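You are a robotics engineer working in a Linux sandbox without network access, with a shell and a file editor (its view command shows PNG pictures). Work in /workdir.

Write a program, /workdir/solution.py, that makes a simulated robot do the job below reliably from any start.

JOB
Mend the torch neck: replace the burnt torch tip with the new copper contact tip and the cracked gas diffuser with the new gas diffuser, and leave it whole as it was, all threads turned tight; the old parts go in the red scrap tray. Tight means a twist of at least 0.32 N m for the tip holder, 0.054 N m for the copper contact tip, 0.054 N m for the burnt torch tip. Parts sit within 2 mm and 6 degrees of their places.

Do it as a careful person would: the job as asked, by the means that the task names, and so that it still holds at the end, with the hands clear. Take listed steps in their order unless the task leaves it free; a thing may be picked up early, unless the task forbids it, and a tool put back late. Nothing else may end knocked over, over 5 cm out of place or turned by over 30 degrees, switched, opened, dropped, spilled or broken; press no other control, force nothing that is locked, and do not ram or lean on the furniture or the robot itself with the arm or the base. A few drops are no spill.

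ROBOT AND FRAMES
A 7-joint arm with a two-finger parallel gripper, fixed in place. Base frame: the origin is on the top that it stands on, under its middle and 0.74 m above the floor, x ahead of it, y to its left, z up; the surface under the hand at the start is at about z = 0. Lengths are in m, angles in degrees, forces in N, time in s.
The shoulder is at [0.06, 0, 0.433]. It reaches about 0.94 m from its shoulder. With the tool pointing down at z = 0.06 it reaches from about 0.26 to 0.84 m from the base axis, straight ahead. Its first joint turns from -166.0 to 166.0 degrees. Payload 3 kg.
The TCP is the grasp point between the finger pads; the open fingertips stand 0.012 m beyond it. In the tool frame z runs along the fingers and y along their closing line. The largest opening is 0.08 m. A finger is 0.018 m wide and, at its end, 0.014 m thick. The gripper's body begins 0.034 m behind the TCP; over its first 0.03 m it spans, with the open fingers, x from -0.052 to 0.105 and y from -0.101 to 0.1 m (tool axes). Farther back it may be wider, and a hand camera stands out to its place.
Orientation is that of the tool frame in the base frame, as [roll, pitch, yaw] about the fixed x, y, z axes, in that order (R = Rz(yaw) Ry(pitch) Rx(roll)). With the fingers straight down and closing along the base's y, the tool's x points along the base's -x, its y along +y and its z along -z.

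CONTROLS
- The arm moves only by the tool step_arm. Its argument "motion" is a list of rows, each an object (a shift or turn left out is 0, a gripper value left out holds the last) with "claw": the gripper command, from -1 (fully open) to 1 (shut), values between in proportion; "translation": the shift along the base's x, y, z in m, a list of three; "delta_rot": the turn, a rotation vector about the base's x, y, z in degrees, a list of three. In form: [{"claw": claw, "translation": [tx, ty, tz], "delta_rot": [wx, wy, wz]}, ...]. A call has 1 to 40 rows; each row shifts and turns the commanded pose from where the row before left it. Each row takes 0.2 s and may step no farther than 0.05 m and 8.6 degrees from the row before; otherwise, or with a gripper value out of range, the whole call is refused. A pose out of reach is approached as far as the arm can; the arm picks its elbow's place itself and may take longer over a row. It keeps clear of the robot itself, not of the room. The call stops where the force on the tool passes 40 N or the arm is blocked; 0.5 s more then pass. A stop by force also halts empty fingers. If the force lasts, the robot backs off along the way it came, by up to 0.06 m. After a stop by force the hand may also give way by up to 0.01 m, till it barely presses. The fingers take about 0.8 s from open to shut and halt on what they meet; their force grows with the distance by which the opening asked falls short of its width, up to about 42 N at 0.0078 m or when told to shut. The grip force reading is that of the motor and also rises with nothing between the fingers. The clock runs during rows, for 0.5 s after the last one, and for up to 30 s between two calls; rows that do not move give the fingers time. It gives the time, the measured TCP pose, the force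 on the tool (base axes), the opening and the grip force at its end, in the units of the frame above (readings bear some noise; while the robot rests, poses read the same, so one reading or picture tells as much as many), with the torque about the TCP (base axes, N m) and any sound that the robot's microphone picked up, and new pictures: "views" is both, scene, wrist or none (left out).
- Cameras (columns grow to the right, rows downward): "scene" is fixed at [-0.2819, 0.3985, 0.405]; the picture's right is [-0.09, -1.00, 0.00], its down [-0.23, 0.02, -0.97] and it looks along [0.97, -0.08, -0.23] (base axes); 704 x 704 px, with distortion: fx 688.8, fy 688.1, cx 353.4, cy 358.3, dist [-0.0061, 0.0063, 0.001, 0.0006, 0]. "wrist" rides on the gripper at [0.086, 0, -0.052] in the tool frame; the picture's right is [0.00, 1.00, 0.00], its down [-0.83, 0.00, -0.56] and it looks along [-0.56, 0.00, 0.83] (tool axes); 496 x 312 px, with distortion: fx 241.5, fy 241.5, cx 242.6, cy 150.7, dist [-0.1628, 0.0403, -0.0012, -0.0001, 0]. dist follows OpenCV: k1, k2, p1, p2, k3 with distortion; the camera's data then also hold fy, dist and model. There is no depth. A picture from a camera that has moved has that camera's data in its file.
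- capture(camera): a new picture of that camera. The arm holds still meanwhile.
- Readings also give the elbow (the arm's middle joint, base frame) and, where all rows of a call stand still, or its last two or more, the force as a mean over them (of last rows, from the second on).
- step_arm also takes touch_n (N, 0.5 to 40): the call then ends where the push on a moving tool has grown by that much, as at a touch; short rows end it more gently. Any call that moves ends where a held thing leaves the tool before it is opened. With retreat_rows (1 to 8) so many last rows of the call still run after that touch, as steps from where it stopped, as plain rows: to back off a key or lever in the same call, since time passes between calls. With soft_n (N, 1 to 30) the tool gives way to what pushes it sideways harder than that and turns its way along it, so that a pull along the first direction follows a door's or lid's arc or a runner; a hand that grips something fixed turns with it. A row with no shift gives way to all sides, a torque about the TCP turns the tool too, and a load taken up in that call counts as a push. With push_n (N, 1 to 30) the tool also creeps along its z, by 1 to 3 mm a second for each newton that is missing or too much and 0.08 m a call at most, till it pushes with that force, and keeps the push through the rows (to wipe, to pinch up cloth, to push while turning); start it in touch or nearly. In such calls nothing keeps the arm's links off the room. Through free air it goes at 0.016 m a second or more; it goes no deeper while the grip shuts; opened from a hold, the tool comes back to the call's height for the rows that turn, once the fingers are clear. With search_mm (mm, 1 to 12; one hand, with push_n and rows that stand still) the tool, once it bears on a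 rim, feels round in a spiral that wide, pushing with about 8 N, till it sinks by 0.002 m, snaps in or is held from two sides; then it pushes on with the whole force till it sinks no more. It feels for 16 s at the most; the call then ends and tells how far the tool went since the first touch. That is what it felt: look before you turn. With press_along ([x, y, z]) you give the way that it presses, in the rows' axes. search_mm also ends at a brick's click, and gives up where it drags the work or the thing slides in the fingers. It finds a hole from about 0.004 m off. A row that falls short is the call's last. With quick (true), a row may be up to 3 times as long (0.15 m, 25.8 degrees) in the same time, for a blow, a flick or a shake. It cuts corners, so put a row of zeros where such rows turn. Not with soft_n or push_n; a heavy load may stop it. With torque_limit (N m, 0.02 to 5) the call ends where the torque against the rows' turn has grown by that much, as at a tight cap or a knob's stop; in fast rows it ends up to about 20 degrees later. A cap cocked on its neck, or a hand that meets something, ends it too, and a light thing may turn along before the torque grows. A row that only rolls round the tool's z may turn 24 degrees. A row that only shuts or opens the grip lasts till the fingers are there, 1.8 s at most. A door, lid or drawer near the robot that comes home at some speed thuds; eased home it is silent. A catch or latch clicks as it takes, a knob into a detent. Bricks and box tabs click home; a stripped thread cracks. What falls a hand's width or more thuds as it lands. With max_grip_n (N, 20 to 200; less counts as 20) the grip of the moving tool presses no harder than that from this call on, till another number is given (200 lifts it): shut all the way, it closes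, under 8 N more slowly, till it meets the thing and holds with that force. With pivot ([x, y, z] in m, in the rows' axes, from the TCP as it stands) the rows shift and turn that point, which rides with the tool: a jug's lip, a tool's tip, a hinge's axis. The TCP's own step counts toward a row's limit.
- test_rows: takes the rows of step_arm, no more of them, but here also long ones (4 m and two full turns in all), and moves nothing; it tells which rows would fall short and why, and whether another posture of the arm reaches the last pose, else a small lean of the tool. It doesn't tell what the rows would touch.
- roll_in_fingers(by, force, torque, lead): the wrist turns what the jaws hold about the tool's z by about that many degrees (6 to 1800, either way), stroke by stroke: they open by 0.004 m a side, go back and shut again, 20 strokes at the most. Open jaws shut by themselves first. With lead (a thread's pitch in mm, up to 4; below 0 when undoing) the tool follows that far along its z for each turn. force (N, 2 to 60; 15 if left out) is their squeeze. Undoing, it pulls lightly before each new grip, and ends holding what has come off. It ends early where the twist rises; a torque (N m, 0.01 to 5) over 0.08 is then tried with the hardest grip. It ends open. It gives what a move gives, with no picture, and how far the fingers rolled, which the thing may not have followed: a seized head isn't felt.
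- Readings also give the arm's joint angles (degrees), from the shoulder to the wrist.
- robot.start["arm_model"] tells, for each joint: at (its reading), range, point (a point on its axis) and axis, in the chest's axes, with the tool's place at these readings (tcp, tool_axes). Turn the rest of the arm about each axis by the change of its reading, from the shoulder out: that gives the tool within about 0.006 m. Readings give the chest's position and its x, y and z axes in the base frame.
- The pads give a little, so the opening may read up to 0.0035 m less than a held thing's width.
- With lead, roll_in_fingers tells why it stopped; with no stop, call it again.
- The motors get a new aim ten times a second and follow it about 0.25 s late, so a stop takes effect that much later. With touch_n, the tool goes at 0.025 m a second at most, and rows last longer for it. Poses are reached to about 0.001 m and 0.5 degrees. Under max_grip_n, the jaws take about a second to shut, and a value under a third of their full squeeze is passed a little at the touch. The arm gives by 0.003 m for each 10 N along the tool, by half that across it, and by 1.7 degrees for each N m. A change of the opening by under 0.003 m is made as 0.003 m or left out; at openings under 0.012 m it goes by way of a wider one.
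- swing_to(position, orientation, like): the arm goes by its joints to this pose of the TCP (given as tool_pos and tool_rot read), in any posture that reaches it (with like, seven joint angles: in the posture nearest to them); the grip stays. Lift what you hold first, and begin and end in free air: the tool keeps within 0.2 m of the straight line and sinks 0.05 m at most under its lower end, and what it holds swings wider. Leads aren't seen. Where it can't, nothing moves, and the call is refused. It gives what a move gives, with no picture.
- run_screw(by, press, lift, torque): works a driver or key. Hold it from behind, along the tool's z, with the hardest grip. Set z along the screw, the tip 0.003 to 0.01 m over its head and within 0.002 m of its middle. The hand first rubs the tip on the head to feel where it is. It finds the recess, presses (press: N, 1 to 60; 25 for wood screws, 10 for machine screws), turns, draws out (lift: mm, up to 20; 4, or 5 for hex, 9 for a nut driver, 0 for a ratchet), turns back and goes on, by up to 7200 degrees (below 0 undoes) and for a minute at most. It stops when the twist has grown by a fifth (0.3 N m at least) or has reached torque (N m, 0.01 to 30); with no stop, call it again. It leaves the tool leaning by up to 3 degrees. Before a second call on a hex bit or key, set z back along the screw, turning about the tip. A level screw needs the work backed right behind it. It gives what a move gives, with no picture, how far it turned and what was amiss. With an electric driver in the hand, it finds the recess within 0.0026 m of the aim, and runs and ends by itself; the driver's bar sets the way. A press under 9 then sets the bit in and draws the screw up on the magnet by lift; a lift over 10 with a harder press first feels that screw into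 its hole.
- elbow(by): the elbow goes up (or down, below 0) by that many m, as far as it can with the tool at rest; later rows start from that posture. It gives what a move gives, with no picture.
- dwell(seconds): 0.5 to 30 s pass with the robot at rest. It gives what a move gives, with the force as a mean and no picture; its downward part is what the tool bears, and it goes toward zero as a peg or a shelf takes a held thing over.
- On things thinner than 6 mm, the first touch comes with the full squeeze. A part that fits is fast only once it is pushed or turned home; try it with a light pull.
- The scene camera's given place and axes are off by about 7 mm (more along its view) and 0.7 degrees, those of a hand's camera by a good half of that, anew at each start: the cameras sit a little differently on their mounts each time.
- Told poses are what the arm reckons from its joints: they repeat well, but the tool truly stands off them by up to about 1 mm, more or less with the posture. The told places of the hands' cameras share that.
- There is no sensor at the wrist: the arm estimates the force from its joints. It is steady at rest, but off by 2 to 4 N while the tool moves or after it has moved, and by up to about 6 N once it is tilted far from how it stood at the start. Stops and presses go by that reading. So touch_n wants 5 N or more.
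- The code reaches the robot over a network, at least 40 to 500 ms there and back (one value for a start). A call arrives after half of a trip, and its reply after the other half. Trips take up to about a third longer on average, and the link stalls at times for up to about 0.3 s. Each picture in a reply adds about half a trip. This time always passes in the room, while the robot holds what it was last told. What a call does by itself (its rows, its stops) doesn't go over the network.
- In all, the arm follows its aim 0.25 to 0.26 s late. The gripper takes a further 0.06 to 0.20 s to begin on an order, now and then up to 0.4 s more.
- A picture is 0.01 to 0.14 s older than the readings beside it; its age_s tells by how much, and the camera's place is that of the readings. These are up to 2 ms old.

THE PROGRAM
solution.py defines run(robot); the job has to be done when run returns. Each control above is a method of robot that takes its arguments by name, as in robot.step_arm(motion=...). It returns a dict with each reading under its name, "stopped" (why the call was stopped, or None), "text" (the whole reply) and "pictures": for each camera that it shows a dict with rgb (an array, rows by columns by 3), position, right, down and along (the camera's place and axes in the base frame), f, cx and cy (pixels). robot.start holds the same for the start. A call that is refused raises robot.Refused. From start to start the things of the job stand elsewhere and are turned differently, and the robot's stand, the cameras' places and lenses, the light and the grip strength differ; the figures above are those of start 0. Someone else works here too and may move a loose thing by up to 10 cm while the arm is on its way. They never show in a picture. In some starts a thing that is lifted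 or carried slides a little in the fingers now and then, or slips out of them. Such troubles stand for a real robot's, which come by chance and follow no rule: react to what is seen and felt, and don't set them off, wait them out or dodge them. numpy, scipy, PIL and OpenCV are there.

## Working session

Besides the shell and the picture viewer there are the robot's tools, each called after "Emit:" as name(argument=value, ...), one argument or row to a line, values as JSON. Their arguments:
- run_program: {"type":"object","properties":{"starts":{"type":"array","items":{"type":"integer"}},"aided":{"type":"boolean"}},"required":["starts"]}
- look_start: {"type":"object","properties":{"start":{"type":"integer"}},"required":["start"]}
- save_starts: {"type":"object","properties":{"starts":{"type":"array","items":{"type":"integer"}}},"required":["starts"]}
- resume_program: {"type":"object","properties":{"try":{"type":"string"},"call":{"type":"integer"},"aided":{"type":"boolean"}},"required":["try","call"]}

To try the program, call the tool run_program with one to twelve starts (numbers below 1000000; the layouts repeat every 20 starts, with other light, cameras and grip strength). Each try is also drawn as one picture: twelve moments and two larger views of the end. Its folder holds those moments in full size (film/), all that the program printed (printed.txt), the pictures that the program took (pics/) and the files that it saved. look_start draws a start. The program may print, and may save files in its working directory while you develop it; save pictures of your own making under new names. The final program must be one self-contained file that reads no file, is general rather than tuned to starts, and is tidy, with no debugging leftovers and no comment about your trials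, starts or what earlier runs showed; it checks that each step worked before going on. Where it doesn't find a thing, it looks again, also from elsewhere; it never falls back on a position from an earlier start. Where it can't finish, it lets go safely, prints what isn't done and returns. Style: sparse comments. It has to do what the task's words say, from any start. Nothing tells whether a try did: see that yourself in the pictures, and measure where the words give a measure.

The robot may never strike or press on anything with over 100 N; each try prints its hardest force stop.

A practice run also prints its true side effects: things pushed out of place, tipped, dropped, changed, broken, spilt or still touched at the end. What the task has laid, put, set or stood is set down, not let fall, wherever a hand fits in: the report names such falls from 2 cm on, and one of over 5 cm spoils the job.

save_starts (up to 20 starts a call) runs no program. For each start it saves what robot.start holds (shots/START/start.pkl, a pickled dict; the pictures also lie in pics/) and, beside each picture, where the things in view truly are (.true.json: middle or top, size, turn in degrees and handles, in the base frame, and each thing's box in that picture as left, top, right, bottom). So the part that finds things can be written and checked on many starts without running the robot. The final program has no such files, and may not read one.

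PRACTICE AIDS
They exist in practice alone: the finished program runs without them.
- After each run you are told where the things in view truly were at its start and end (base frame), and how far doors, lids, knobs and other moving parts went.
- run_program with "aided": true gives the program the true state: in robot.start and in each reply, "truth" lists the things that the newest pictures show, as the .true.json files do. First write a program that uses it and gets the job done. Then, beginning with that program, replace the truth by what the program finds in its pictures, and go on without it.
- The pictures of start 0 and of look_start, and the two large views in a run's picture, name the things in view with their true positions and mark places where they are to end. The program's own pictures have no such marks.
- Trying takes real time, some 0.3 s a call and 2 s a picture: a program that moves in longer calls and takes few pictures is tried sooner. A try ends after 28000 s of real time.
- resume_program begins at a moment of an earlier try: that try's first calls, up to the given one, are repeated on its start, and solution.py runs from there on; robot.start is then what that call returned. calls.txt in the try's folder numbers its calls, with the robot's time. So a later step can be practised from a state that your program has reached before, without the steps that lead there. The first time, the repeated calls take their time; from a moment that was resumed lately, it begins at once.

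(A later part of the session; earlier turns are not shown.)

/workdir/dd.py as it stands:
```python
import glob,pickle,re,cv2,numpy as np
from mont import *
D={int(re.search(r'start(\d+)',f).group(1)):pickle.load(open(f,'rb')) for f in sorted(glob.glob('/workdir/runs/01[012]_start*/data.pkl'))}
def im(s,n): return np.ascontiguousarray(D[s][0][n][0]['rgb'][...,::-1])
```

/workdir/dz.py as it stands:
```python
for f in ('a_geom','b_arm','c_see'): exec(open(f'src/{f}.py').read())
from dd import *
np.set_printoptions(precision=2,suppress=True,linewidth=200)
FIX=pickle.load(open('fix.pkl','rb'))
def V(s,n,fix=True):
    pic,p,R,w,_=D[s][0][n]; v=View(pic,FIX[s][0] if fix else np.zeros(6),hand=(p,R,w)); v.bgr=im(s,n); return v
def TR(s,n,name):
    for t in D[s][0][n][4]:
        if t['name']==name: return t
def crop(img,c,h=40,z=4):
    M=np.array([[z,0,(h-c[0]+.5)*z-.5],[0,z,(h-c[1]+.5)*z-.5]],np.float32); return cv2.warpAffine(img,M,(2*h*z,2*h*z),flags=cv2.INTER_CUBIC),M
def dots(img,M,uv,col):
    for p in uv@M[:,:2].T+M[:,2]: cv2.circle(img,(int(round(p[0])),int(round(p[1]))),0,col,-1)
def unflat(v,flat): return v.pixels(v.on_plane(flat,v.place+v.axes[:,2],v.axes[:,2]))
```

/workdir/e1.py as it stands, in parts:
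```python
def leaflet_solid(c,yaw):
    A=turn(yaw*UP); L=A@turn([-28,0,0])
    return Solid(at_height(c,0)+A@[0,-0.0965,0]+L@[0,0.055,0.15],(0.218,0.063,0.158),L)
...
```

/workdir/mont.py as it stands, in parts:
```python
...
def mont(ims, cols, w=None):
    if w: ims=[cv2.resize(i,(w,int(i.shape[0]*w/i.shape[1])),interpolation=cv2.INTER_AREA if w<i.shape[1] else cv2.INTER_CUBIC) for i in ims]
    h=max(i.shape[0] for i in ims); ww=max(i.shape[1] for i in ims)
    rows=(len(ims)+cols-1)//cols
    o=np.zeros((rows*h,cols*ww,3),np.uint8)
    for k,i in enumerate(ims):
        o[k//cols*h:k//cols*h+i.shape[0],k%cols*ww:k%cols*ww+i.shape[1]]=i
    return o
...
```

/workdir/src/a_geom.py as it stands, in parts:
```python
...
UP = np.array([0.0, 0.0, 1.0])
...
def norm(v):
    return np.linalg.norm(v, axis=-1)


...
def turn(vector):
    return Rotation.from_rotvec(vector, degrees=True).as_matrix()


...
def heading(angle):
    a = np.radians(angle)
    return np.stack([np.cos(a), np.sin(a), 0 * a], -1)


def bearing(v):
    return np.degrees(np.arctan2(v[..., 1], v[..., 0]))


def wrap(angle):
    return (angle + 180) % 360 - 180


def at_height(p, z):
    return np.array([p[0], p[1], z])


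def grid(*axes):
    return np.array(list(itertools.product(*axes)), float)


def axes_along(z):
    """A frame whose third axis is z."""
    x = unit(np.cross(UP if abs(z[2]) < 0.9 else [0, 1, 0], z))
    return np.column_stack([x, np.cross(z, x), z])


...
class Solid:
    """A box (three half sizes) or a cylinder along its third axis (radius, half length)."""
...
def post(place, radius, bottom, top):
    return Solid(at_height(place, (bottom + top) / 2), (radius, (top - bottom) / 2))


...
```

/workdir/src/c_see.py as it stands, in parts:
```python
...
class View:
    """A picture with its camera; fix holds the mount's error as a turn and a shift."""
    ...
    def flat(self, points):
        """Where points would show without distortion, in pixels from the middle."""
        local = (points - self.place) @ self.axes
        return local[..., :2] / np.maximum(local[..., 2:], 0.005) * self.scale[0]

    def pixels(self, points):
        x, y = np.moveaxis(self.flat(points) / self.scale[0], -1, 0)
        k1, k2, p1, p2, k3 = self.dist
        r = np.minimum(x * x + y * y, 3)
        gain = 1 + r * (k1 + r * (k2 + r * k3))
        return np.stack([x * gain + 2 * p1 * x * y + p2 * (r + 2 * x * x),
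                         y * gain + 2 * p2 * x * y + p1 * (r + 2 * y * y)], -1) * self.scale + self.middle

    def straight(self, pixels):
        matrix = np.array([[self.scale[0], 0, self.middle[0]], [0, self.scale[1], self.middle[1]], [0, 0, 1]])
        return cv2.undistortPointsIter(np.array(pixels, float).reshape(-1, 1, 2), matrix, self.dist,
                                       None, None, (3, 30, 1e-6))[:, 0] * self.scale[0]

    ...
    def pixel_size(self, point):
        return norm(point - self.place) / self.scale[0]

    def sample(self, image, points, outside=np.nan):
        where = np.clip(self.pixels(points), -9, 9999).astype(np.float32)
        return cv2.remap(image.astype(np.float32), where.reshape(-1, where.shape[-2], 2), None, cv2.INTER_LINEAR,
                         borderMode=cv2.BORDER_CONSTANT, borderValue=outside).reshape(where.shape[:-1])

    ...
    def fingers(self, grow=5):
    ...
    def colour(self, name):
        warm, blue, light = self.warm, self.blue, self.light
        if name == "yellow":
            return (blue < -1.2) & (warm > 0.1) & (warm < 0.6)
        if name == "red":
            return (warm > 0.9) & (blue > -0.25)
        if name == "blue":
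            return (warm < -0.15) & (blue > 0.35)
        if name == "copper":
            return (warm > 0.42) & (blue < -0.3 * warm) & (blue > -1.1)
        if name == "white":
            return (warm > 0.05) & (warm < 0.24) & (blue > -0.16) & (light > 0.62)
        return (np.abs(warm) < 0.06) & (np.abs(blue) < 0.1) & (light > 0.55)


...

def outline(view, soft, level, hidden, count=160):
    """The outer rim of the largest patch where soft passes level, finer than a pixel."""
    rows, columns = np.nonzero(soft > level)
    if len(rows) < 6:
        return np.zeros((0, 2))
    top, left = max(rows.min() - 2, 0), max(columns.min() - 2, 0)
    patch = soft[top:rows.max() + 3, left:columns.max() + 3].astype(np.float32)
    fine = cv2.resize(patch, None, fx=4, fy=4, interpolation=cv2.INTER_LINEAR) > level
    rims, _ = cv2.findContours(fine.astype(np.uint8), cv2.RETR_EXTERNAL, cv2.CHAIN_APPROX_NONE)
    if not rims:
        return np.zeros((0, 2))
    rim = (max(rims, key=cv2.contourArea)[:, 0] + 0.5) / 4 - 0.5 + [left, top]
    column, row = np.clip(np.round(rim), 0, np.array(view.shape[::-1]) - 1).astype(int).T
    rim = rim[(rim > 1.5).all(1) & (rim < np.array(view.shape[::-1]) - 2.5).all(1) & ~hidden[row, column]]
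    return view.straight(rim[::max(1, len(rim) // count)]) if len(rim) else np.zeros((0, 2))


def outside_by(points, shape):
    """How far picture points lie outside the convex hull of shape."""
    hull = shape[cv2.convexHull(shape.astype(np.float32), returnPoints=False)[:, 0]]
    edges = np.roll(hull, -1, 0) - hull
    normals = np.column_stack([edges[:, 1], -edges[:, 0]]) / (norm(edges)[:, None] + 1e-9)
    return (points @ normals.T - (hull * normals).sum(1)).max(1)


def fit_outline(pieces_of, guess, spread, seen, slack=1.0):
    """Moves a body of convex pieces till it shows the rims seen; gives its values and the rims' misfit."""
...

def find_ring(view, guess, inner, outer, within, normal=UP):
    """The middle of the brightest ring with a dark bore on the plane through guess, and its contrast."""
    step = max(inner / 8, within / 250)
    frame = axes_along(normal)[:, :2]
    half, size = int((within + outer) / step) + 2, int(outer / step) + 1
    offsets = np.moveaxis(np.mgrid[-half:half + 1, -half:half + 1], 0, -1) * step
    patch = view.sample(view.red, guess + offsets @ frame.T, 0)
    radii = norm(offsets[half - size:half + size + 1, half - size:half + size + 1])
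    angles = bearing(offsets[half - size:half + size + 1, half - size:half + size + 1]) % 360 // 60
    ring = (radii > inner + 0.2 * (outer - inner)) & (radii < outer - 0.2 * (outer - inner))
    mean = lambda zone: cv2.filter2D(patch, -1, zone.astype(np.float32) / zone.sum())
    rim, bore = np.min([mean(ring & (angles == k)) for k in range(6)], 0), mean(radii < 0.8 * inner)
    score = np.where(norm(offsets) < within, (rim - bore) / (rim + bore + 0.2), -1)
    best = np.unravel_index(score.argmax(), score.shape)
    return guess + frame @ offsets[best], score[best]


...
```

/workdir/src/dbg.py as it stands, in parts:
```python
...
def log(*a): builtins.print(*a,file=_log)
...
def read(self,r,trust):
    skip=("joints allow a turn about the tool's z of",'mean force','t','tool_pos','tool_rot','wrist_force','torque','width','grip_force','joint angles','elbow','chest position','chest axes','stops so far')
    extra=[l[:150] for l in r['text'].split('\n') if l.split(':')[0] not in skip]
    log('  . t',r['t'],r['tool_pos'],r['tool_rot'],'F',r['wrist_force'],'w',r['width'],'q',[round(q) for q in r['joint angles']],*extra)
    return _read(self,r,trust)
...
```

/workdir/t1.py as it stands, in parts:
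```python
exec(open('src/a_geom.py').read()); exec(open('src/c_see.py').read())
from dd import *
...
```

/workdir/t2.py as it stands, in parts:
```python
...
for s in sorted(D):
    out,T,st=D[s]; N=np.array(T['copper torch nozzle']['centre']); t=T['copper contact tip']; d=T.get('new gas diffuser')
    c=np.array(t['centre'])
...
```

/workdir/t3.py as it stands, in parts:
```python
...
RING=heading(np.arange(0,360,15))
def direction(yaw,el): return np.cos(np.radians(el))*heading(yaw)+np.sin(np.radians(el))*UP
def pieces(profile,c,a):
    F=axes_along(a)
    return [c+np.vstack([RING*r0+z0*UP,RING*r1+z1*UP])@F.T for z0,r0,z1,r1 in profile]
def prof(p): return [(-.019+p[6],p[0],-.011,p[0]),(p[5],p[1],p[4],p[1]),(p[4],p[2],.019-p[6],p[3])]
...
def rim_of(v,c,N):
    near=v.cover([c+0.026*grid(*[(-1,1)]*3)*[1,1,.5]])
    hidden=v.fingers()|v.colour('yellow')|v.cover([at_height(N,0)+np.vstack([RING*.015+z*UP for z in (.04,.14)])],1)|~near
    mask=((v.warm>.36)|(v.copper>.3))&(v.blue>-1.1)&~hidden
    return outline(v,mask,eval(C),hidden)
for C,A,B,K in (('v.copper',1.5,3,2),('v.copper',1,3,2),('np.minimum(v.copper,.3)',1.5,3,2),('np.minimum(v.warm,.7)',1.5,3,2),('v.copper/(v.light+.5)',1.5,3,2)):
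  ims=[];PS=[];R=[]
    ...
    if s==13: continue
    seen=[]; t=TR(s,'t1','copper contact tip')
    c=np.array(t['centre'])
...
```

```bash
cd /workdir && python - <<'E'
src=open('t3.py').read(); src=src[:src.index('for C,A,B,K in')]
exec(src)
C,A,B,K='v.copper/(v.light+.5)',1.5,3,2
P=np.array([.00363,.0058,.0053,.0027,.0103,-.011,.0003]); ims=[]
for s in (1,18,2):
    seen=[]; t=TR(s,'t1','copper contact tip')
    c=np.array(t['centre'])
    for n in ('t0','t1','t2','t3','t4','c2','c5','c8'):
        if n in D[s][0] and TR(s,n,'copper contact tip'):
            v=V(s,n); r=rim_of(v,c,FIX[s][1]); print(s,n,TR(s,n,'copper contact tip')['centre'],TR(s,n,'copper contact tip')['yaw'],len(r))
            if len(r)>20: seen.append((v,r))
    x,m=fit_outline(lambda x:pieces(prof(P),x[:3],direction(x[3],x[4])),[*c,t['yaw']+180,0],[.01,.01,.01,30,20],seen,0.5)
    print(x[:3]*1000,x[3:],FIX[s][1]*1000,D[s][1]['copper torch nozzle']['centre'])
    for v,r in (seen*2)[:4]:
        i,M=crop(v.bgr,v.pixels(c),30,6); i=np.clip(i*1.5,0,255).astype(np.uint8); dots(i,M,unflat(v,r),(0,255,0))
        for p in pieces(prof(P),x[:3],direction(x[3],x[4])): dots(i,M,v.pixels(p),(255,255,0))
        ims.append(i)
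cv2.imwrite('v/a.png',mont(ims,4))
E
```

```text
1 t0 [0.647, 0.083, 0.014] -47.0 89
1 t1 [0.647, 0.083, 0.014] -47.0 85
1 t2 [0.647, 0.083, 0.014] -47.0 134
1 t3 [0.647, 0.083, 0.014] -47.0 131
1 t4 [0.647, 0.083, 0.014] -47.0 63
1 c2 [0.647, 0.083, 0.014] -47.0 64
1 c5 [0.647, 0.083, 0.014] -47.0 31
1 c8 [0.647, 0.083, 0.014] -47.0 82
[648.39  85.44  13.6 ] [133.75   2.91] [601.08 101.37 140.  ] [0.6, 0.1, 0.101]
18 t0 [0.606, 0.127, 0.014] 171.0 75
18 t1 [0.606, 0.127, 0.014] 171.0 46
18 t2 [0.606, 0.127, 0.014] 171.0 62
18 t3 [0.606, 0.127, 0.014] 171.0 42
18 t4 [0.606, 0.127, 0.014] 171.0 9
18 c2 [0.606, 0.127, 0.014] 171.0 68
18 c5 [0.606, 0.127, 0.014] 171.0 58
18 c8 [0.606, 0.127, 0.014] 171.0 0
[605.99 125.5   14.2 ] [351.57   2.29] [599.93  98.97 140.  ] [0.6, 0.1, 0.101]
2 t0 [0.502, 0.455, 0.006] 14.0 87
2 t1 [0.502, 0.455, 0.006] 14.0 133
2 t2 [0.502, 0.455, 0.006] 14.0 132
2 t3 [0.502, 0.455, 0.006] 14.0 123
2 t4 [0.502, 0.455, 0.006] 14.0 128
2 c2 [0.502, 0.455, 0.006] 14.0 16
2 c5 [0.502, 0.455, 0.006] 14.0 53
2 c8 [0.502, 0.455, 0.006] 14.0 0
[502.05 454.43   5.19] [194.09   1.21] [353.45 494.7  140.  ] [0.353, 0.495, 0.101]
```

View /workdir/v/a.png

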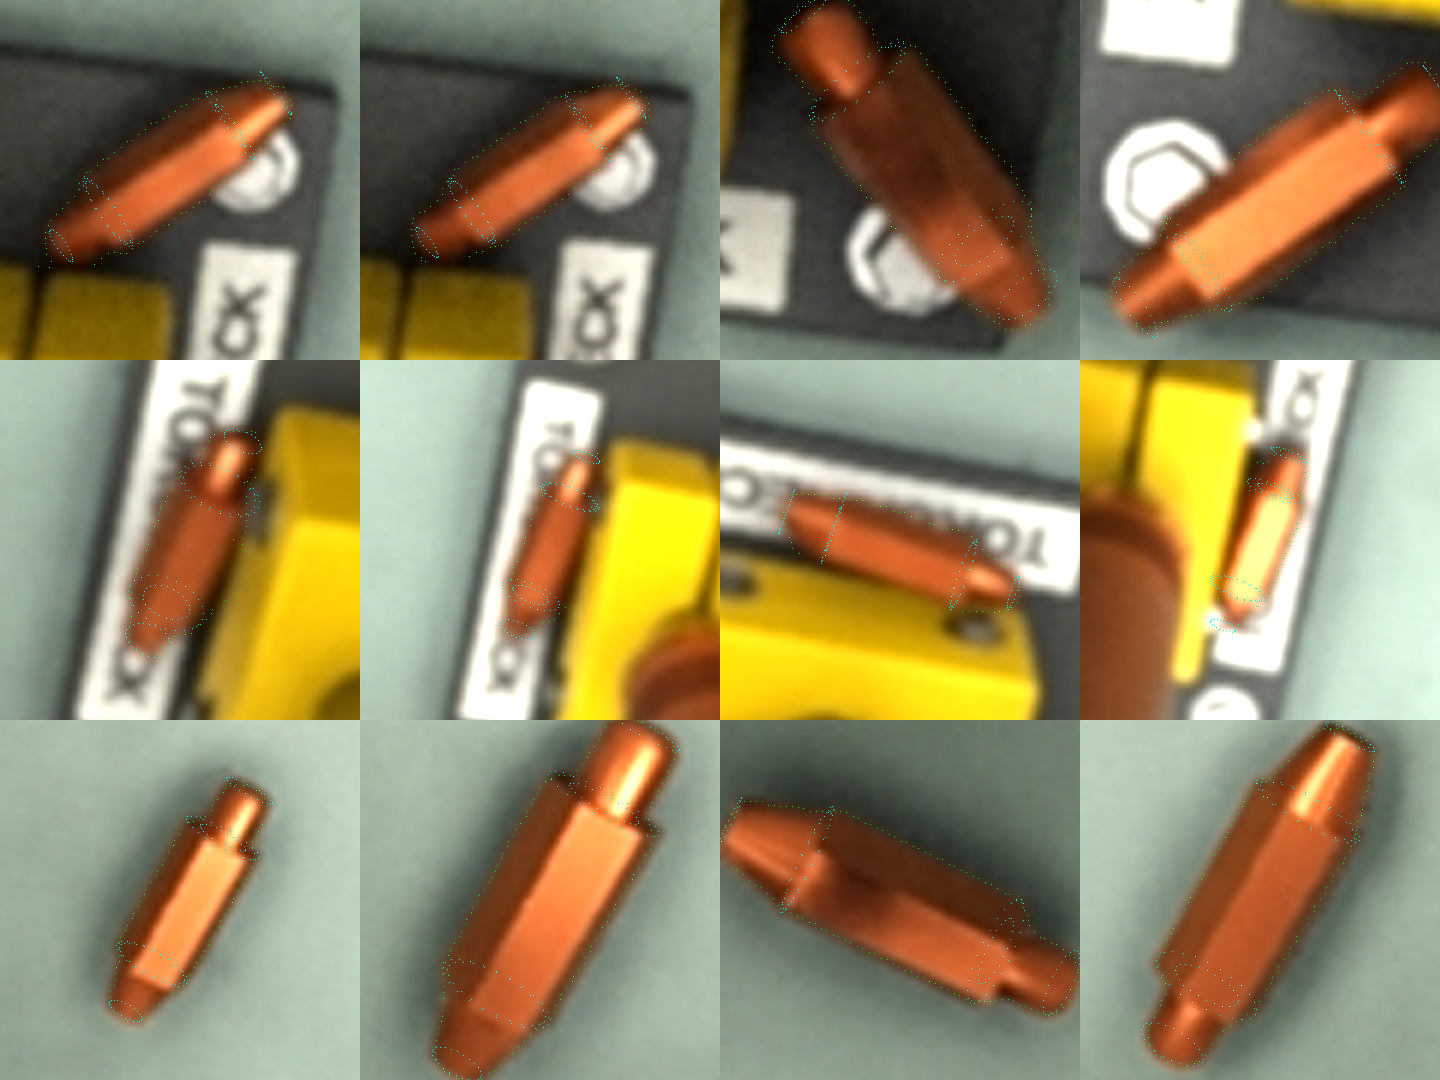

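```bash
cd /workdir && python - <<'E'
src=open('t3.py').read(); src=src[:src.index('for C,A,B,K in')]
exec(src)
def fit_outline(pieces_of, guess, spread, seen, slack=0.5):
    guess, spread = np.array(guess, float), np.array(spread, float)
    def misses(x):
        pieces = pieces_of(guess + x[:-1] * spread)
        return np.concatenate([np.min([outside_by(rim, view.flat(p)) for p in pieces], 0) - 0.5 * x[-1]
                               for view, rim in seen]) / slack
    x=np.zeros(len(guess)+1)
    for loss in ("soft_l1","cauchy"):
        x = least_squares(lambda x: np.concatenate([misses(x), 0.5 * x]), x, loss=loss, max_nfev=20).x
    return guess + x[:-1] * spread, float(np.sqrt((np.minimum(np.abs(misses(x))*slack, 1.5)**2).mean()))
def pieces(profile,c,a):
    F=axes_along(a)
    return [c+np.vstack([RING*r+z*UP for z,r in p])@F.T for p in profile]
def prof(p): return [[(-p[0],p[1]),(-p[0]+.0015,p[2]),(-.011,p[2])],[(-p[3],p[4]),(-p[3]+.0015,p[5]),(p[6],p[5]),(p[0]-.0015,p[7]),(p[0],p[8])]]
P=np.array([.019,.0026,.0037,.0115,.0045,.0058,.0103,.0033,.002])
for C,A,B,K in (('v.copper/(v.light+.5)',1.5,3,2),('v.copper',1.2,3,2)):
  S={}
  for s in sorted(D):
    if s==13: continue
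    seen=[]; t=TR(s,'t1','copper contact tip'); c=np.array(t['centre'])
    for n in ('t1','t2','t3','t4'):
        if n in D[s][0]:
            v=V(s,n); r=rim_of(v,c,FIX[s][1])
            if len(r)>20: seen.append((v,r))
    x,m=fit_outline(lambda x:pieces(prof(P),x[:3],direction(x[3],x[4])),[*c,t['yaw']+(0 if s in(1,15) else 180),0],[.01,.01,.01,30,20],seen,0.5)
    S[s]=seen,x
  PS=[fit_outline(lambda x:pieces(prof(x[5:]),x[:3],direction(x[3],x[4])),[*S[s][1],*P],[.003,.003,.001,5,2]+[.001]*9,[sv],0.5)[0][5:] for s in (0,2,5,7,8,10,11) for sv in S[s][0]]
  Q=np.median(PS,0); print(C,Q*1000)
  for s,(seen,x) in S.items():
    o=[]
    for sv in seen:
        f=[fit_outline(lambda x:pieces(prof(Q),x[:3],k*direction(x[3],x[4])),x,[.003,.003,.001,5,2],[sv],0.5)[1] for k in (1,-1)]
        o.append('%.2f %.2f %+.2f'%(sv[0].pixel_size(x[:3])*1000,f[0],np.log(f[1]/f[0])))
    print(s,' | '.join(o))
E
```

```text
v.copper/(v.light+.5) [19.06  2.4   3.5  11.54  4.59  5.67  9.61  3.    2.29]
0 0.52 0.35 +0.59 | 0.55 0.32 +0.54 | 0.55 0.32 +0.64 | 0.55 0.26 +0.71
1 0.88 0.43 +0.08 | 0.59 0.68 +0.05 | 0.59 0.60 +0.08 | 1.17 0.35 -0.01
2 0.56 0.31 +0.63 | 0.60 0.38 +0.37 | 0.60 0.33 +0.49 | 0.60 0.31 +0.67
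3 1.09 0.18 +0.43 | 0.56 0.28 +0.73 | 1.14 0.27 +0.07 | 1.14 0.23 +0.30
4 1.12 0.18 +0.43 | 0.92 0.14 +0.67 | 0.91 0.25 +0.35
5 0.54 0.32 +0.55 | 0.57 0.43 +0.36 | 0.57 0.28 +0.70 | 0.57 0.26 +0.76
6 0.86 0.29 +0.40 | 0.57 0.35 +0.54 | 0.57 0.38 +0.44 | 0.57 0.26 +0.83
7 0.55 0.25 +0.67 | 0.59 0.35 +0.55 | 0.59 0.26 +0.57 | 0.59 0.23 +1.11
8 0.53 0.29 +0.77 | 0.56 0.25 +0.71 | 0.57 0.34 +0.45 | 0.57 0.30 +0.52
9 0.89 0.24 +0.35 | 0.60 0.28 +0.61 | 0.60 0.34 +0.56 | 0.60 0.25 +0.68
10 0.54 0.33 +0.57 | 0.57 0.34 +0.55 | 0.58 0.32 +0.60 | 0.58 0.33 +0.57
11 0.55 0.32 +0.57 | 0.58 0.31 +0.62 | 0.58 0.31 +0.62 | 0.59 0.29 +0.67
12 0.87 0.24 +0.36 | 0.92 0.20 +0.56 | 0.92 0.24 +0.39 | 0.58 0.31 +0.49
14 0.57 0.24 +0.80 | 0.94 0.18 +0.32 | 0.61 0.34 +0.53 | 0.61 0.24 +0.67
15 0.87 0.45 +0.02 | 0.58 0.36 +0.32 | 0.91 0.37 +0.17 | 0.58 0.48 +0.01
16 0.57 0.32 +0.55 | 0.60 0.28 +0.58 | 0.60 0.37 +0.37 | 0.93 0.21 +0.46
17 0.52 0.50 +0.19 | 0.56 0.44 +0.30 | 0.56 0.30 +0.60 | 0.56 0.29 +0.69
18 1.13 0.50 -0.18 | 0.92 0.37 -0.03 | 1.18 0.32 -0.03
19 0.54 0.22 +0.89 | 0.91 0.21 +0.31 | 0.58 0.33 +0.53 | 0.58 0.31 +0.50
v.copper [19.05  2.48  3.58 11.48  4.64  5.69  9.67  3.09  2.38]
0 0.52 0.36 +0.55 | 0.55 0.34 +0.54 | 0.55 0.33 +0.64 | 0.55 0.29 +0.56
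1 0.88 0.45 +0.02 | 0.59 0.67 +0.07 | 0.59 0.61 +0.12 | 1.17 0.33 +0.05
2 0.56 0.34 +0.57 | 0.60 0.41 +0.32 | 0.60 0.38 +0.43 | 0.60 0.33 +0.64
3 1.10 0.24 +0.23 | 0.56 0.31 +0.66 | 1.14 0.28 -0.09 | 1.14 0.23 +0.11
4 1.12 0.22 +0.30 | 0.92 0.24 +0.20 | 0.91 0.25 +0.29
5 0.54 0.36 +0.49 | 0.57 0.41 +0.40 | 0.57 0.26 +0.76 | 0.57 0.26 +0.75
6 0.86 0.29 +0.44 | 0.57 0.36 +0.51 | 0.57 0.38 +0.47 | 0.57 0.29 +0.75
7 0.55 0.32 +0.47 | 0.59 0.35 +0.52 | 0.59 0.27 +0.62 | 0.59 0.63 +0.11
8 0.53 0.32 +0.70 | 0.56 0.30 +0.58 | 0.57 0.37 +0.41 | 0.57 0.33 +0.43
9 0.89 0.26 +0.35 | 0.60 0.29 +0.59 | 0.60 0.38 +0.47 | 0.60 0.31 +0.55
10 0.54 0.36 +0.51 | 0.57 0.36 +0.50 | 0.58 0.36 +0.52 | 0.58 0.36 +0.53
11 0.55 0.35 +0.53 | 0.58 0.34 +0.52 | 0.58 0.34 +0.56 | 0.59 0.32 +0.62
12 0.87 0.30 +0.28 | 0.92 0.25 +0.45 | 0.92 0.24 +0.42 | 0.58 0.32 +0.49
14 0.57 0.25 +0.79 | 0.94 0.26 +0.36 | 0.61 0.37 +0.45 | 0.61 0.30 +0.47
15 0.87 0.42 +0.03 | 0.58 0.36 +0.37 | 0.91 0.38 +0.19 | 0.58 0.50 +0.01
16 0.57 0.31 +0.58 | 0.60 0.31 +0.56 | 0.60 0.37 +0.39 | 0.93 0.35 +0.19
17 0.52 0.46 +0.25 | 0.56 0.40 +0.39 | 0.56 0.33 +0.51 | 0.56 0.33 +0.54
18 1.13 0.50 -0.15 | 0.93 0.37 -0.14 | 1.18 0.42 +0.03
19 0.54 0.23 +0.89 | 0.91 0.26 +0.39 | 0.58 0.36 +0.48 | 0.58 0.35 +0.43
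```

```bash
cd /workdir
python - <<'E'
import re
s=open('src/c_see.py').read()
a=s.index('def outline('); b=s.index('def find_ring(')
new='''def outline(view, mask, contrast, hidden):
    """The rim of a mask's largest patch, placed finer than a pixel where contrast falls by half."""
    rims, _ = cv2.findContours(mask.astype(np.uint8), cv2.RETR_EXTERNAL, cv2.CHAIN_APPROX_NONE)
    rim = max(rims, key=cv2.contourArea, default=np.zeros((0, 1, 2), int))[:, 0]
    if len(rim) < 24:
        return None
    along = np.roll(rim, 2, 0) - np.roll(rim, -2, 0)
    outward = np.column_stack([along[:, 1], -along[:, 0]]) / np.maximum(norm(along), 1)[:, None]
    steps, step = np.linspace(-1.5, 3, 26, retstep=True)
    where = (rim[:, None] + outward[:, None] * steps[:, None]).astype(np.float32)
    profiles = cv2.remap(contrast.astype(np.float32), where, None, cv2.INTER_LINEAR)
    share = (profiles - profiles[:, -1:]) / (profiles[:, :1] - profiles[:, -1:] + 1e-6)
    edge = rim + outward * (steps[0] + step * (np.clip(2 * share - 0.5, 0, 1).sum(1) - 0.5))[:, None]
    shown = ~cv2.remap(hidden.astype(np.uint8), where, None, cv2.INTER_NEAREST, borderValue=1).any(1)
    edge = edge[shown & (profiles[:, 0] > profiles[:, -1])]
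    return view.straight(edge[::max(1, len(edge) // 120)]) if len(edge) >= 20 else None


def outside_by(points, shape):
    """How far picture points lie outside the convex hull of shape."""
    hull = shape[cv2.convexHull(shape.astype(np.float32), returnPoints=False)[:, 0]]
    edges = np.roll(hull, -1, 0) - hull
    normals = np.column_stack([edges[:, 1], -edges[:, 0]]) / (norm(edges)[:, None] + 1e-9)
    return (points @ normals.T - (hull * normals).sum(1)).max(1)


def fit_outline(pieces_of, guess, spread, seen):
    """Moves a body of convex pieces till it shows the rims seen; gives its values and the misfit in pixels."""
    guess, spread = np.array(guess, float), np.array(spread, float)

    def misses(x):
        pieces = pieces_of(guess + x[:-1] * spread)
        return np.concatenate([np.min([outside_by(rim, view.flat(p)) for p in pieces], 0) - 0.5 * x[-1]
                               for view, rim in seen])

    x = np.zeros(len(guess) + 1)
    for loss in ("soft_l1", "cauchy"):
        x = least_squares(lambda x: np.concatenate([2 * misses(x), 0.5 * x]), x, loss=loss, max_nfev=20).x
    return guess + x[:-1] * spread, float(np.sqrt(np.mean(np.minimum(misses(x) ** 2, 1.5 ** 2))))


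def rectangle(half_x, half_y, z=0.0, count=6):
    corners = np.array([(-1, -1), (1, -1), (1, 1), (-1, 1)]) * [half_x, half_y]
    rim = np.linspace(corners, np.roll(corners, -1, 0), 2 * count + 1)[1::2].reshape(-1, 2)
    return np.column_stack([rim, np.full(len(rim), z)])


def match(maps, inside, outside, poses, steps, rounds=4):
    """The pose (x, y, yaw) that lays the inside points on high and the outside points on low parts of the maps."""
    points = np.vstack([inside, outside])
    weights = np.concatenate([np.full(len(inside), 1 / len(inside)), np.full(len(outside), -1 / len(outside))])

    def scores(some):
        placed = points @ np.swapaxes(turn(some[:, 2:] * UP), 1, 2) + (some * [1, 1, 0])[:, None]
        return sum(view.sample(image, placed, 0) for view, image in maps) @ weights / len(maps)

    for level in range(rounds + 1):
        if level:
            poses = np.unique((poses[:, None] + grid(*[(-1, 0, 1)] * 3) * steps / 2 ** level).reshape(-1, 3), axis=0)
        found = np.concatenate([scores(poses[i:i + 4000]) for i in range(0, len(poses), 4000)])
        poses = poses[np.argsort(-found)[:12]]
    return poses[0], found.max()


'''
open('src/c_see.py','w').write(s[:a]+new+s[b:])
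E
cat > src/e_find.py <<'E'


# ---------------------------------------------------------------- the fixed things

def torch_guesses(view):
    """Places on the bench where the picture shows a copper nozzle over a yellow block, the likeliest first."""
    places = grid(np.arange(-0.4, 0.9, 0.007), np.arange(-0.9, 0.9, 0.007), [0])
    places = places[(norm(places) > 0.3) & (norm(places) < 0.85)]
    around = heading(np.arange(0, 360, 60))

    def share(colour, radius, heights, where):
        points = np.vstack([radius * around + z * UP for z in heights])
        image = view.colour(colour) & ~view.fingers()
        return np.concatenate([view.sample(image, where[i:i + 9000, None] + points, 0).mean(1)
                               for i in range(0, len(where), 9000)] or [[]])

    score = share("yellow", 0.018, (0.016, 0.032), places)
    places, score = places[score > 0.2], score[score > 0.2]
    score = score * (share("copper", 0.009, (0.08, 0.1, 0.12, 0.13), places)
                     - share("copper", 0.035, (0.09, 0.13), places) - share("yellow", 0.009, (0.09, 0.11), places))
    guesses = []
    for i in np.argsort(-score):
        if score[i] > 0.15 and all(norm(places[i] - other) > 0.08 for other in guesses):
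            guesses.append(places[i])
    return guesses[:3]


def signed(view, mask):
    return view, np.where(view.fingers(), 0, 2.0 * mask - 1)


def find_stand(views, torch):
    maps = [signed(view, ~view.colour("bench") | (view.light < 0.6)) for view in views]
    inside = np.vstack([rectangle(0.06 - d, 0.04 - d, 0.006) for d in (0.002, 0.005)])
    outside = np.vstack([rectangle(0.06 + d, 0.04 + d, 0.004) for d in (0.002, 0.005)])
    pose, _ = match(maps, inside, outside, grid([torch[0]], [torch[1]], range(0, 180, 4)), np.array([0, 0, 4]))
    axes = turn(pose[2] * UP)
    bolts = [post(torch + axes @ [x, y, 0], 0.0065, 0, 0.012) for x, y in grid((-0.049, 0.049), (-0.029, 0.029))]
    clamps = [Solid(at_height(torch, 0.024) + axes @ [x, 0, 0], (0.0045, 0.023), axes @ turn([90, 0, 0]))
              for x in (-0.019, 0.019)]
    return [Solid(at_height(torch, 0.004), (0.06, 0.04, 0.004), axes),
            Solid(at_height(torch, 0.02), (0.028, 0.019, 0.02), axes)] + bolts + clamps


def find_box(views, colour, half, torch):
    """A plainly coloured box of these half sizes near the torch, or None."""
    maps = [signed(view, view.colour(colour)) for view in views]
    inside = np.vstack([rectangle(half[0] - d, half[1] - d, half[2]) for d in (0.001, 0.004, 0.01)])
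    outside = np.vstack([rectangle(half[0] + d, half[1] + d, half[2]) for d in (0.003, 0.006, 0.012)])
    places = torch * [1, 1, 0] + grid(*[np.arange(-0.36, 0.37, 0.012)] * 2, [0])
    coloured = sum(view.sample(image, places[None] + half[2] * UP, 0)[0] > 0 for view, image in maps) > 0
    if not coloured.any():
        return None
    poses = (places[coloured][:, None] + grid([0], [0], range(0, 180, 15))).reshape(-1, 3)
    pose, score = match(maps, inside, outside, poses, np.array([0.012, 0.012, 15]))
    return Solid(at_height(pose, half[2]), half, turn(pose[2] * UP)) if score * len(maps) > 0.9 else None


def find_leaflet(views, torch):
    """The leaning leaflet with its prop, or None."""
    lean = turn([-28, 0, 0])
    face = lambda d: (rectangle(0.21 + d, 0.15 + d, 0, 5)[:, [0, 2, 1]] + 0.15 * UP) @ lean.T
    maps = [signed(view, cv2.medianBlur(view.colour("paper").astype(np.uint8), 3)) for view in views]
    poses = torch * [1, 1, 0] + grid(*[np.arange(-0.52, 0.53, 0.04)] * 2, range(0, 360, 12))
    poses = poses[((poses - torch)[:, :2] * heading(poses[:, 2] + 90)[:, :2]).sum(1) > 0]
    pose, score = match(maps, np.vstack([face(-0.005), face(-0.012), face(-0.04)]),
                        np.vstack([face(0.005), face(0.012), face(0.04)]), poses, np.array([0.04, 0.04, 12]), 5)
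    axes = turn(pose[2] * UP)
    if score < 0.15:
        return None
    return Solid(at_height(pose, 0) + axes @ lean @ [0, 0.055, 0.15], (0.218, 0.063, 0.158), axes @ lean)
E
python - <<'E'
s=open('/workdir/src/c_see.py').read()
s=s.replace('''        if name == "white":''','''        if name == "paper":
            return (warm > 0.05) & (warm < 0.26) & (blue > -0.22) & (light > 0.4)
        if name == "white":''')
open('/workdir/src/c_see.py','w').write(s)
E
cat > t4.py <<'E'
exec(open('dz.py').read()); exec(open('src/e_find.py').read()); exec(open('e1.py').read())
import time
for s in sorted(D):
    out,T,st=D[s]; N=at_height(T['copper torch nozzle']['centre'],0); yaw=T['copper torch nozzle']['yaw']; A=turn(yaw*UP)
    t0=time.time()
    g=torch_guesses(View(st['pictures']['scene'])); vs=[V(s,n,False) for n in ('s0','s1','s2')]; g2=torch_guesses(vs[1])
    o='%d scene %s wrist %s'%(s,[int(norm(x-N)*1000) for x in g],[int(norm(x-N)*1000) for x in g2])
    o+=' stand %.1f'%(wrap(2*(bearing(find_stand(vs,N)[0].axes[:,0])-yaw))/2)
    for col,half,c in (('red',(.075,.055,.015),T['scrap']['top']),('blue',(.053,.015,.008),N+A@[.2,-.02,0])):
        b=find_box(vs,col,half,N); o+=' %s %s'%(col,None if b is None else '%.0f %.1f'%(norm((b.centre-c)[:2])*1000,wrap(2*(bearing(b.axes[:,0])-yaw))/2))
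    L=leaflet_solid(T['torch leaflet']['centre'],T['torch leaflet']['yaw']); b=find_leaflet(vs,N)
    print(o,'leaf',None if b is None else (np.round((b.centre-L.centre)@L.axes*1000),round(wrap(bearing(b.axes[:,0])-T['torch leaflet']['yaw']),1)),'%.1fs'%(time.time()-t0))
E
python t4.py
```

```text
0 scene [30] wrist [7] stand 1.0 red 7 0.0 blue 4 -0.9 leaf (array([-5., -1., -1.]), np.float64(-0.0)) 1.4s
1 scene [16] wrist [1] stand 2.8 red 2 0.0 blue 3 0.0 leaf (array([ 2., -0., -0.]), np.float64(0.0)) 1.2s
2 scene [9] wrist [11] stand 6.2 red 8 0.0 blue 7 0.9 leaf (array([-6., -5., -2.]), np.float64(-0.2)) 1.2s
3 scene [30] wrist [9] stand -2.8 red 3 -0.9 blue 5 -0.9 leaf (array([ 5., -1., -0.]), np.float64(-1.1)) 1.2s
4 scene [14] wrist [2] stand 2.5 red 2 0.0 blue 4 0.0 leaf (array([-1.,  0.,  0.]), np.float64(0.2)) 1.2s
5 scene [13] wrist [10] stand 2.2 red 8 -0.9 blue 7 -1.9 leaf (array([11., -2., -1.]), np.float64(0.1)) 1.1s
6 scene [27] wrist [0] stand 0.2 red 3 0.0 blue 2 0.0 leaf (array([1., 0., 0.]), np.float64(-0.6)) 1.2s
7 scene [14] wrist [7] stand 12.8 red 6 0.0 blue 8 0.0 leaf (array([-6.,  6.,  3.]), np.float64(0.9)) 1.1s
8 scene [20] wrist [7] stand 2.8 red 7 0.0 blue 6 0.0 leaf (array([-2., -6., -3.]), np.float64(0.1)) 1.1s
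9 scene [48] wrist [5] stand 8.8 red 7 -1.9 blue 7 0.0 leaf (array([ 9., -0., -0.]), np.float64(-0.6)) 1.1s
10 scene [19] wrist [8] stand -2.5 red 3 0.0 blue 5 0.9 leaf (array([-0.,  2.,  1.]), np.float64(0.9)) 1.1s
11 scene [9] wrist [9] stand -6.2 red 6 0.0 blue 4 -1.9 leaf (array([4., 1., 1.]), np.float64(-0.6)) 1.1s
12 scene [2] wrist [8] stand 5.8 red 6 -0.9 blue 6 -0.9 leaf (array([0., 5., 3.]), np.float64(-0.9)) 1.1s
13 scene [15] wrist [1] stand 0.8 red 2 0.0 blue 6 0.0 leaf (array([ 4., -3., -2.]), np.float64(-0.5)) 1.1s
14 scene [12] wrist [2] stand -0.8 red 2 0.0 blue 1 0.0 leaf (array([ 4., -0., -0.]), np.float64(-0.8)) 1.1s
15 scene [45] wrist [1] stand -1.8 red 2 0.9 blue 2 -0.9 leaf (array([3., 0., 0.]), np.float64(-0.3)) 1.1s
16 scene [12, 74] wrist [2] stand -5.5 red 4 -0.9 blue 4 -0.9 leaf (array([6., 3., 1.]), np.float64(-0.6)) 1.1s
17 scene [42] wrist [6] stand -13.2 red 8 0.0 blue 7 -0.9 leaf (array([5., 4., 2.]), np.float64(0.5)) 1.1s
18 scene [13] wrist [8] stand -1.0 red 1 0.0 blue 2 -0.9 leaf (array([1., 0., 0.]), np.float64(-0.6)) 1.1s
19 scene [9] wrist [3] stand 0.5 red 2 -0.9 blue 1 0.0 leaf (array([0., 1., 1.]), np.float64(-0.4)) 1.1s
```

```bash
cd /workdir && cat > m1.py <<'E'
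exec(open('dz.py').read())
ims=[]
for s,n in ((0,'d1'),(0,'d2'),(2,'d3'),(7,'d1'),(9,'d2'),(11,'d3'),(15,'d2'),(18,'d4'),(16,'d1')):
    v=V(s,n); c=v.pixels(np.array(TR(s,n,'new gas diffuser')['centre']))
    ims.append(lab(crop(v.bgr,c,36,3)[0],f'{s}{n}'))
    ims.append(crop(cv2.applyColorMap(np.clip(v.warm*900+60,0,255).astype(np.uint8),cv2.COLORMAP_TURBO),c,36,3)[0])
cv2.imwrite('v/a.png',mont(ims,6))
E
python m1.py; ls runs; ls runs/00[5-9]*/ | head -60
```

```text
002_start0
003_start0
004_start0
006_start0
007_start0
008_start0
009_start0
010_start18
011_start1
011_start10
011_start2
011_start3
011_start4
011_start5
011_start6
011_start7
011_start8
011_start9
012_start0
012_start11
012_start12
012_start13
012_start14
012_start15
012_start16
012_start17
012_start19
runs/006_start0/:
calls.txt
cd15.pkl
cd25.pkl
cd35.pkl
cd45.pkl
cd60.pkl
cu15.pkl
cu30.pkl
cu45.pkl
cu55.pkl
cu65.pkl
cu75.pkl
cu90.pkl
film
film.png
pics
printed.txt
ro15.pkl
ro30.pkl
ro45.pkl
solution.py
v.pkl

runs/007_start0/:
calls.txt
f.pkl
film
film.png
pics
printed.txt
solution.py

runs/008_start0/:
calls.txt
film
film.png
pics
printed.txt
solution.py

runs/009_start0/:
calls.txt
film
film.png
pics
printed.txt
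solution.py
```

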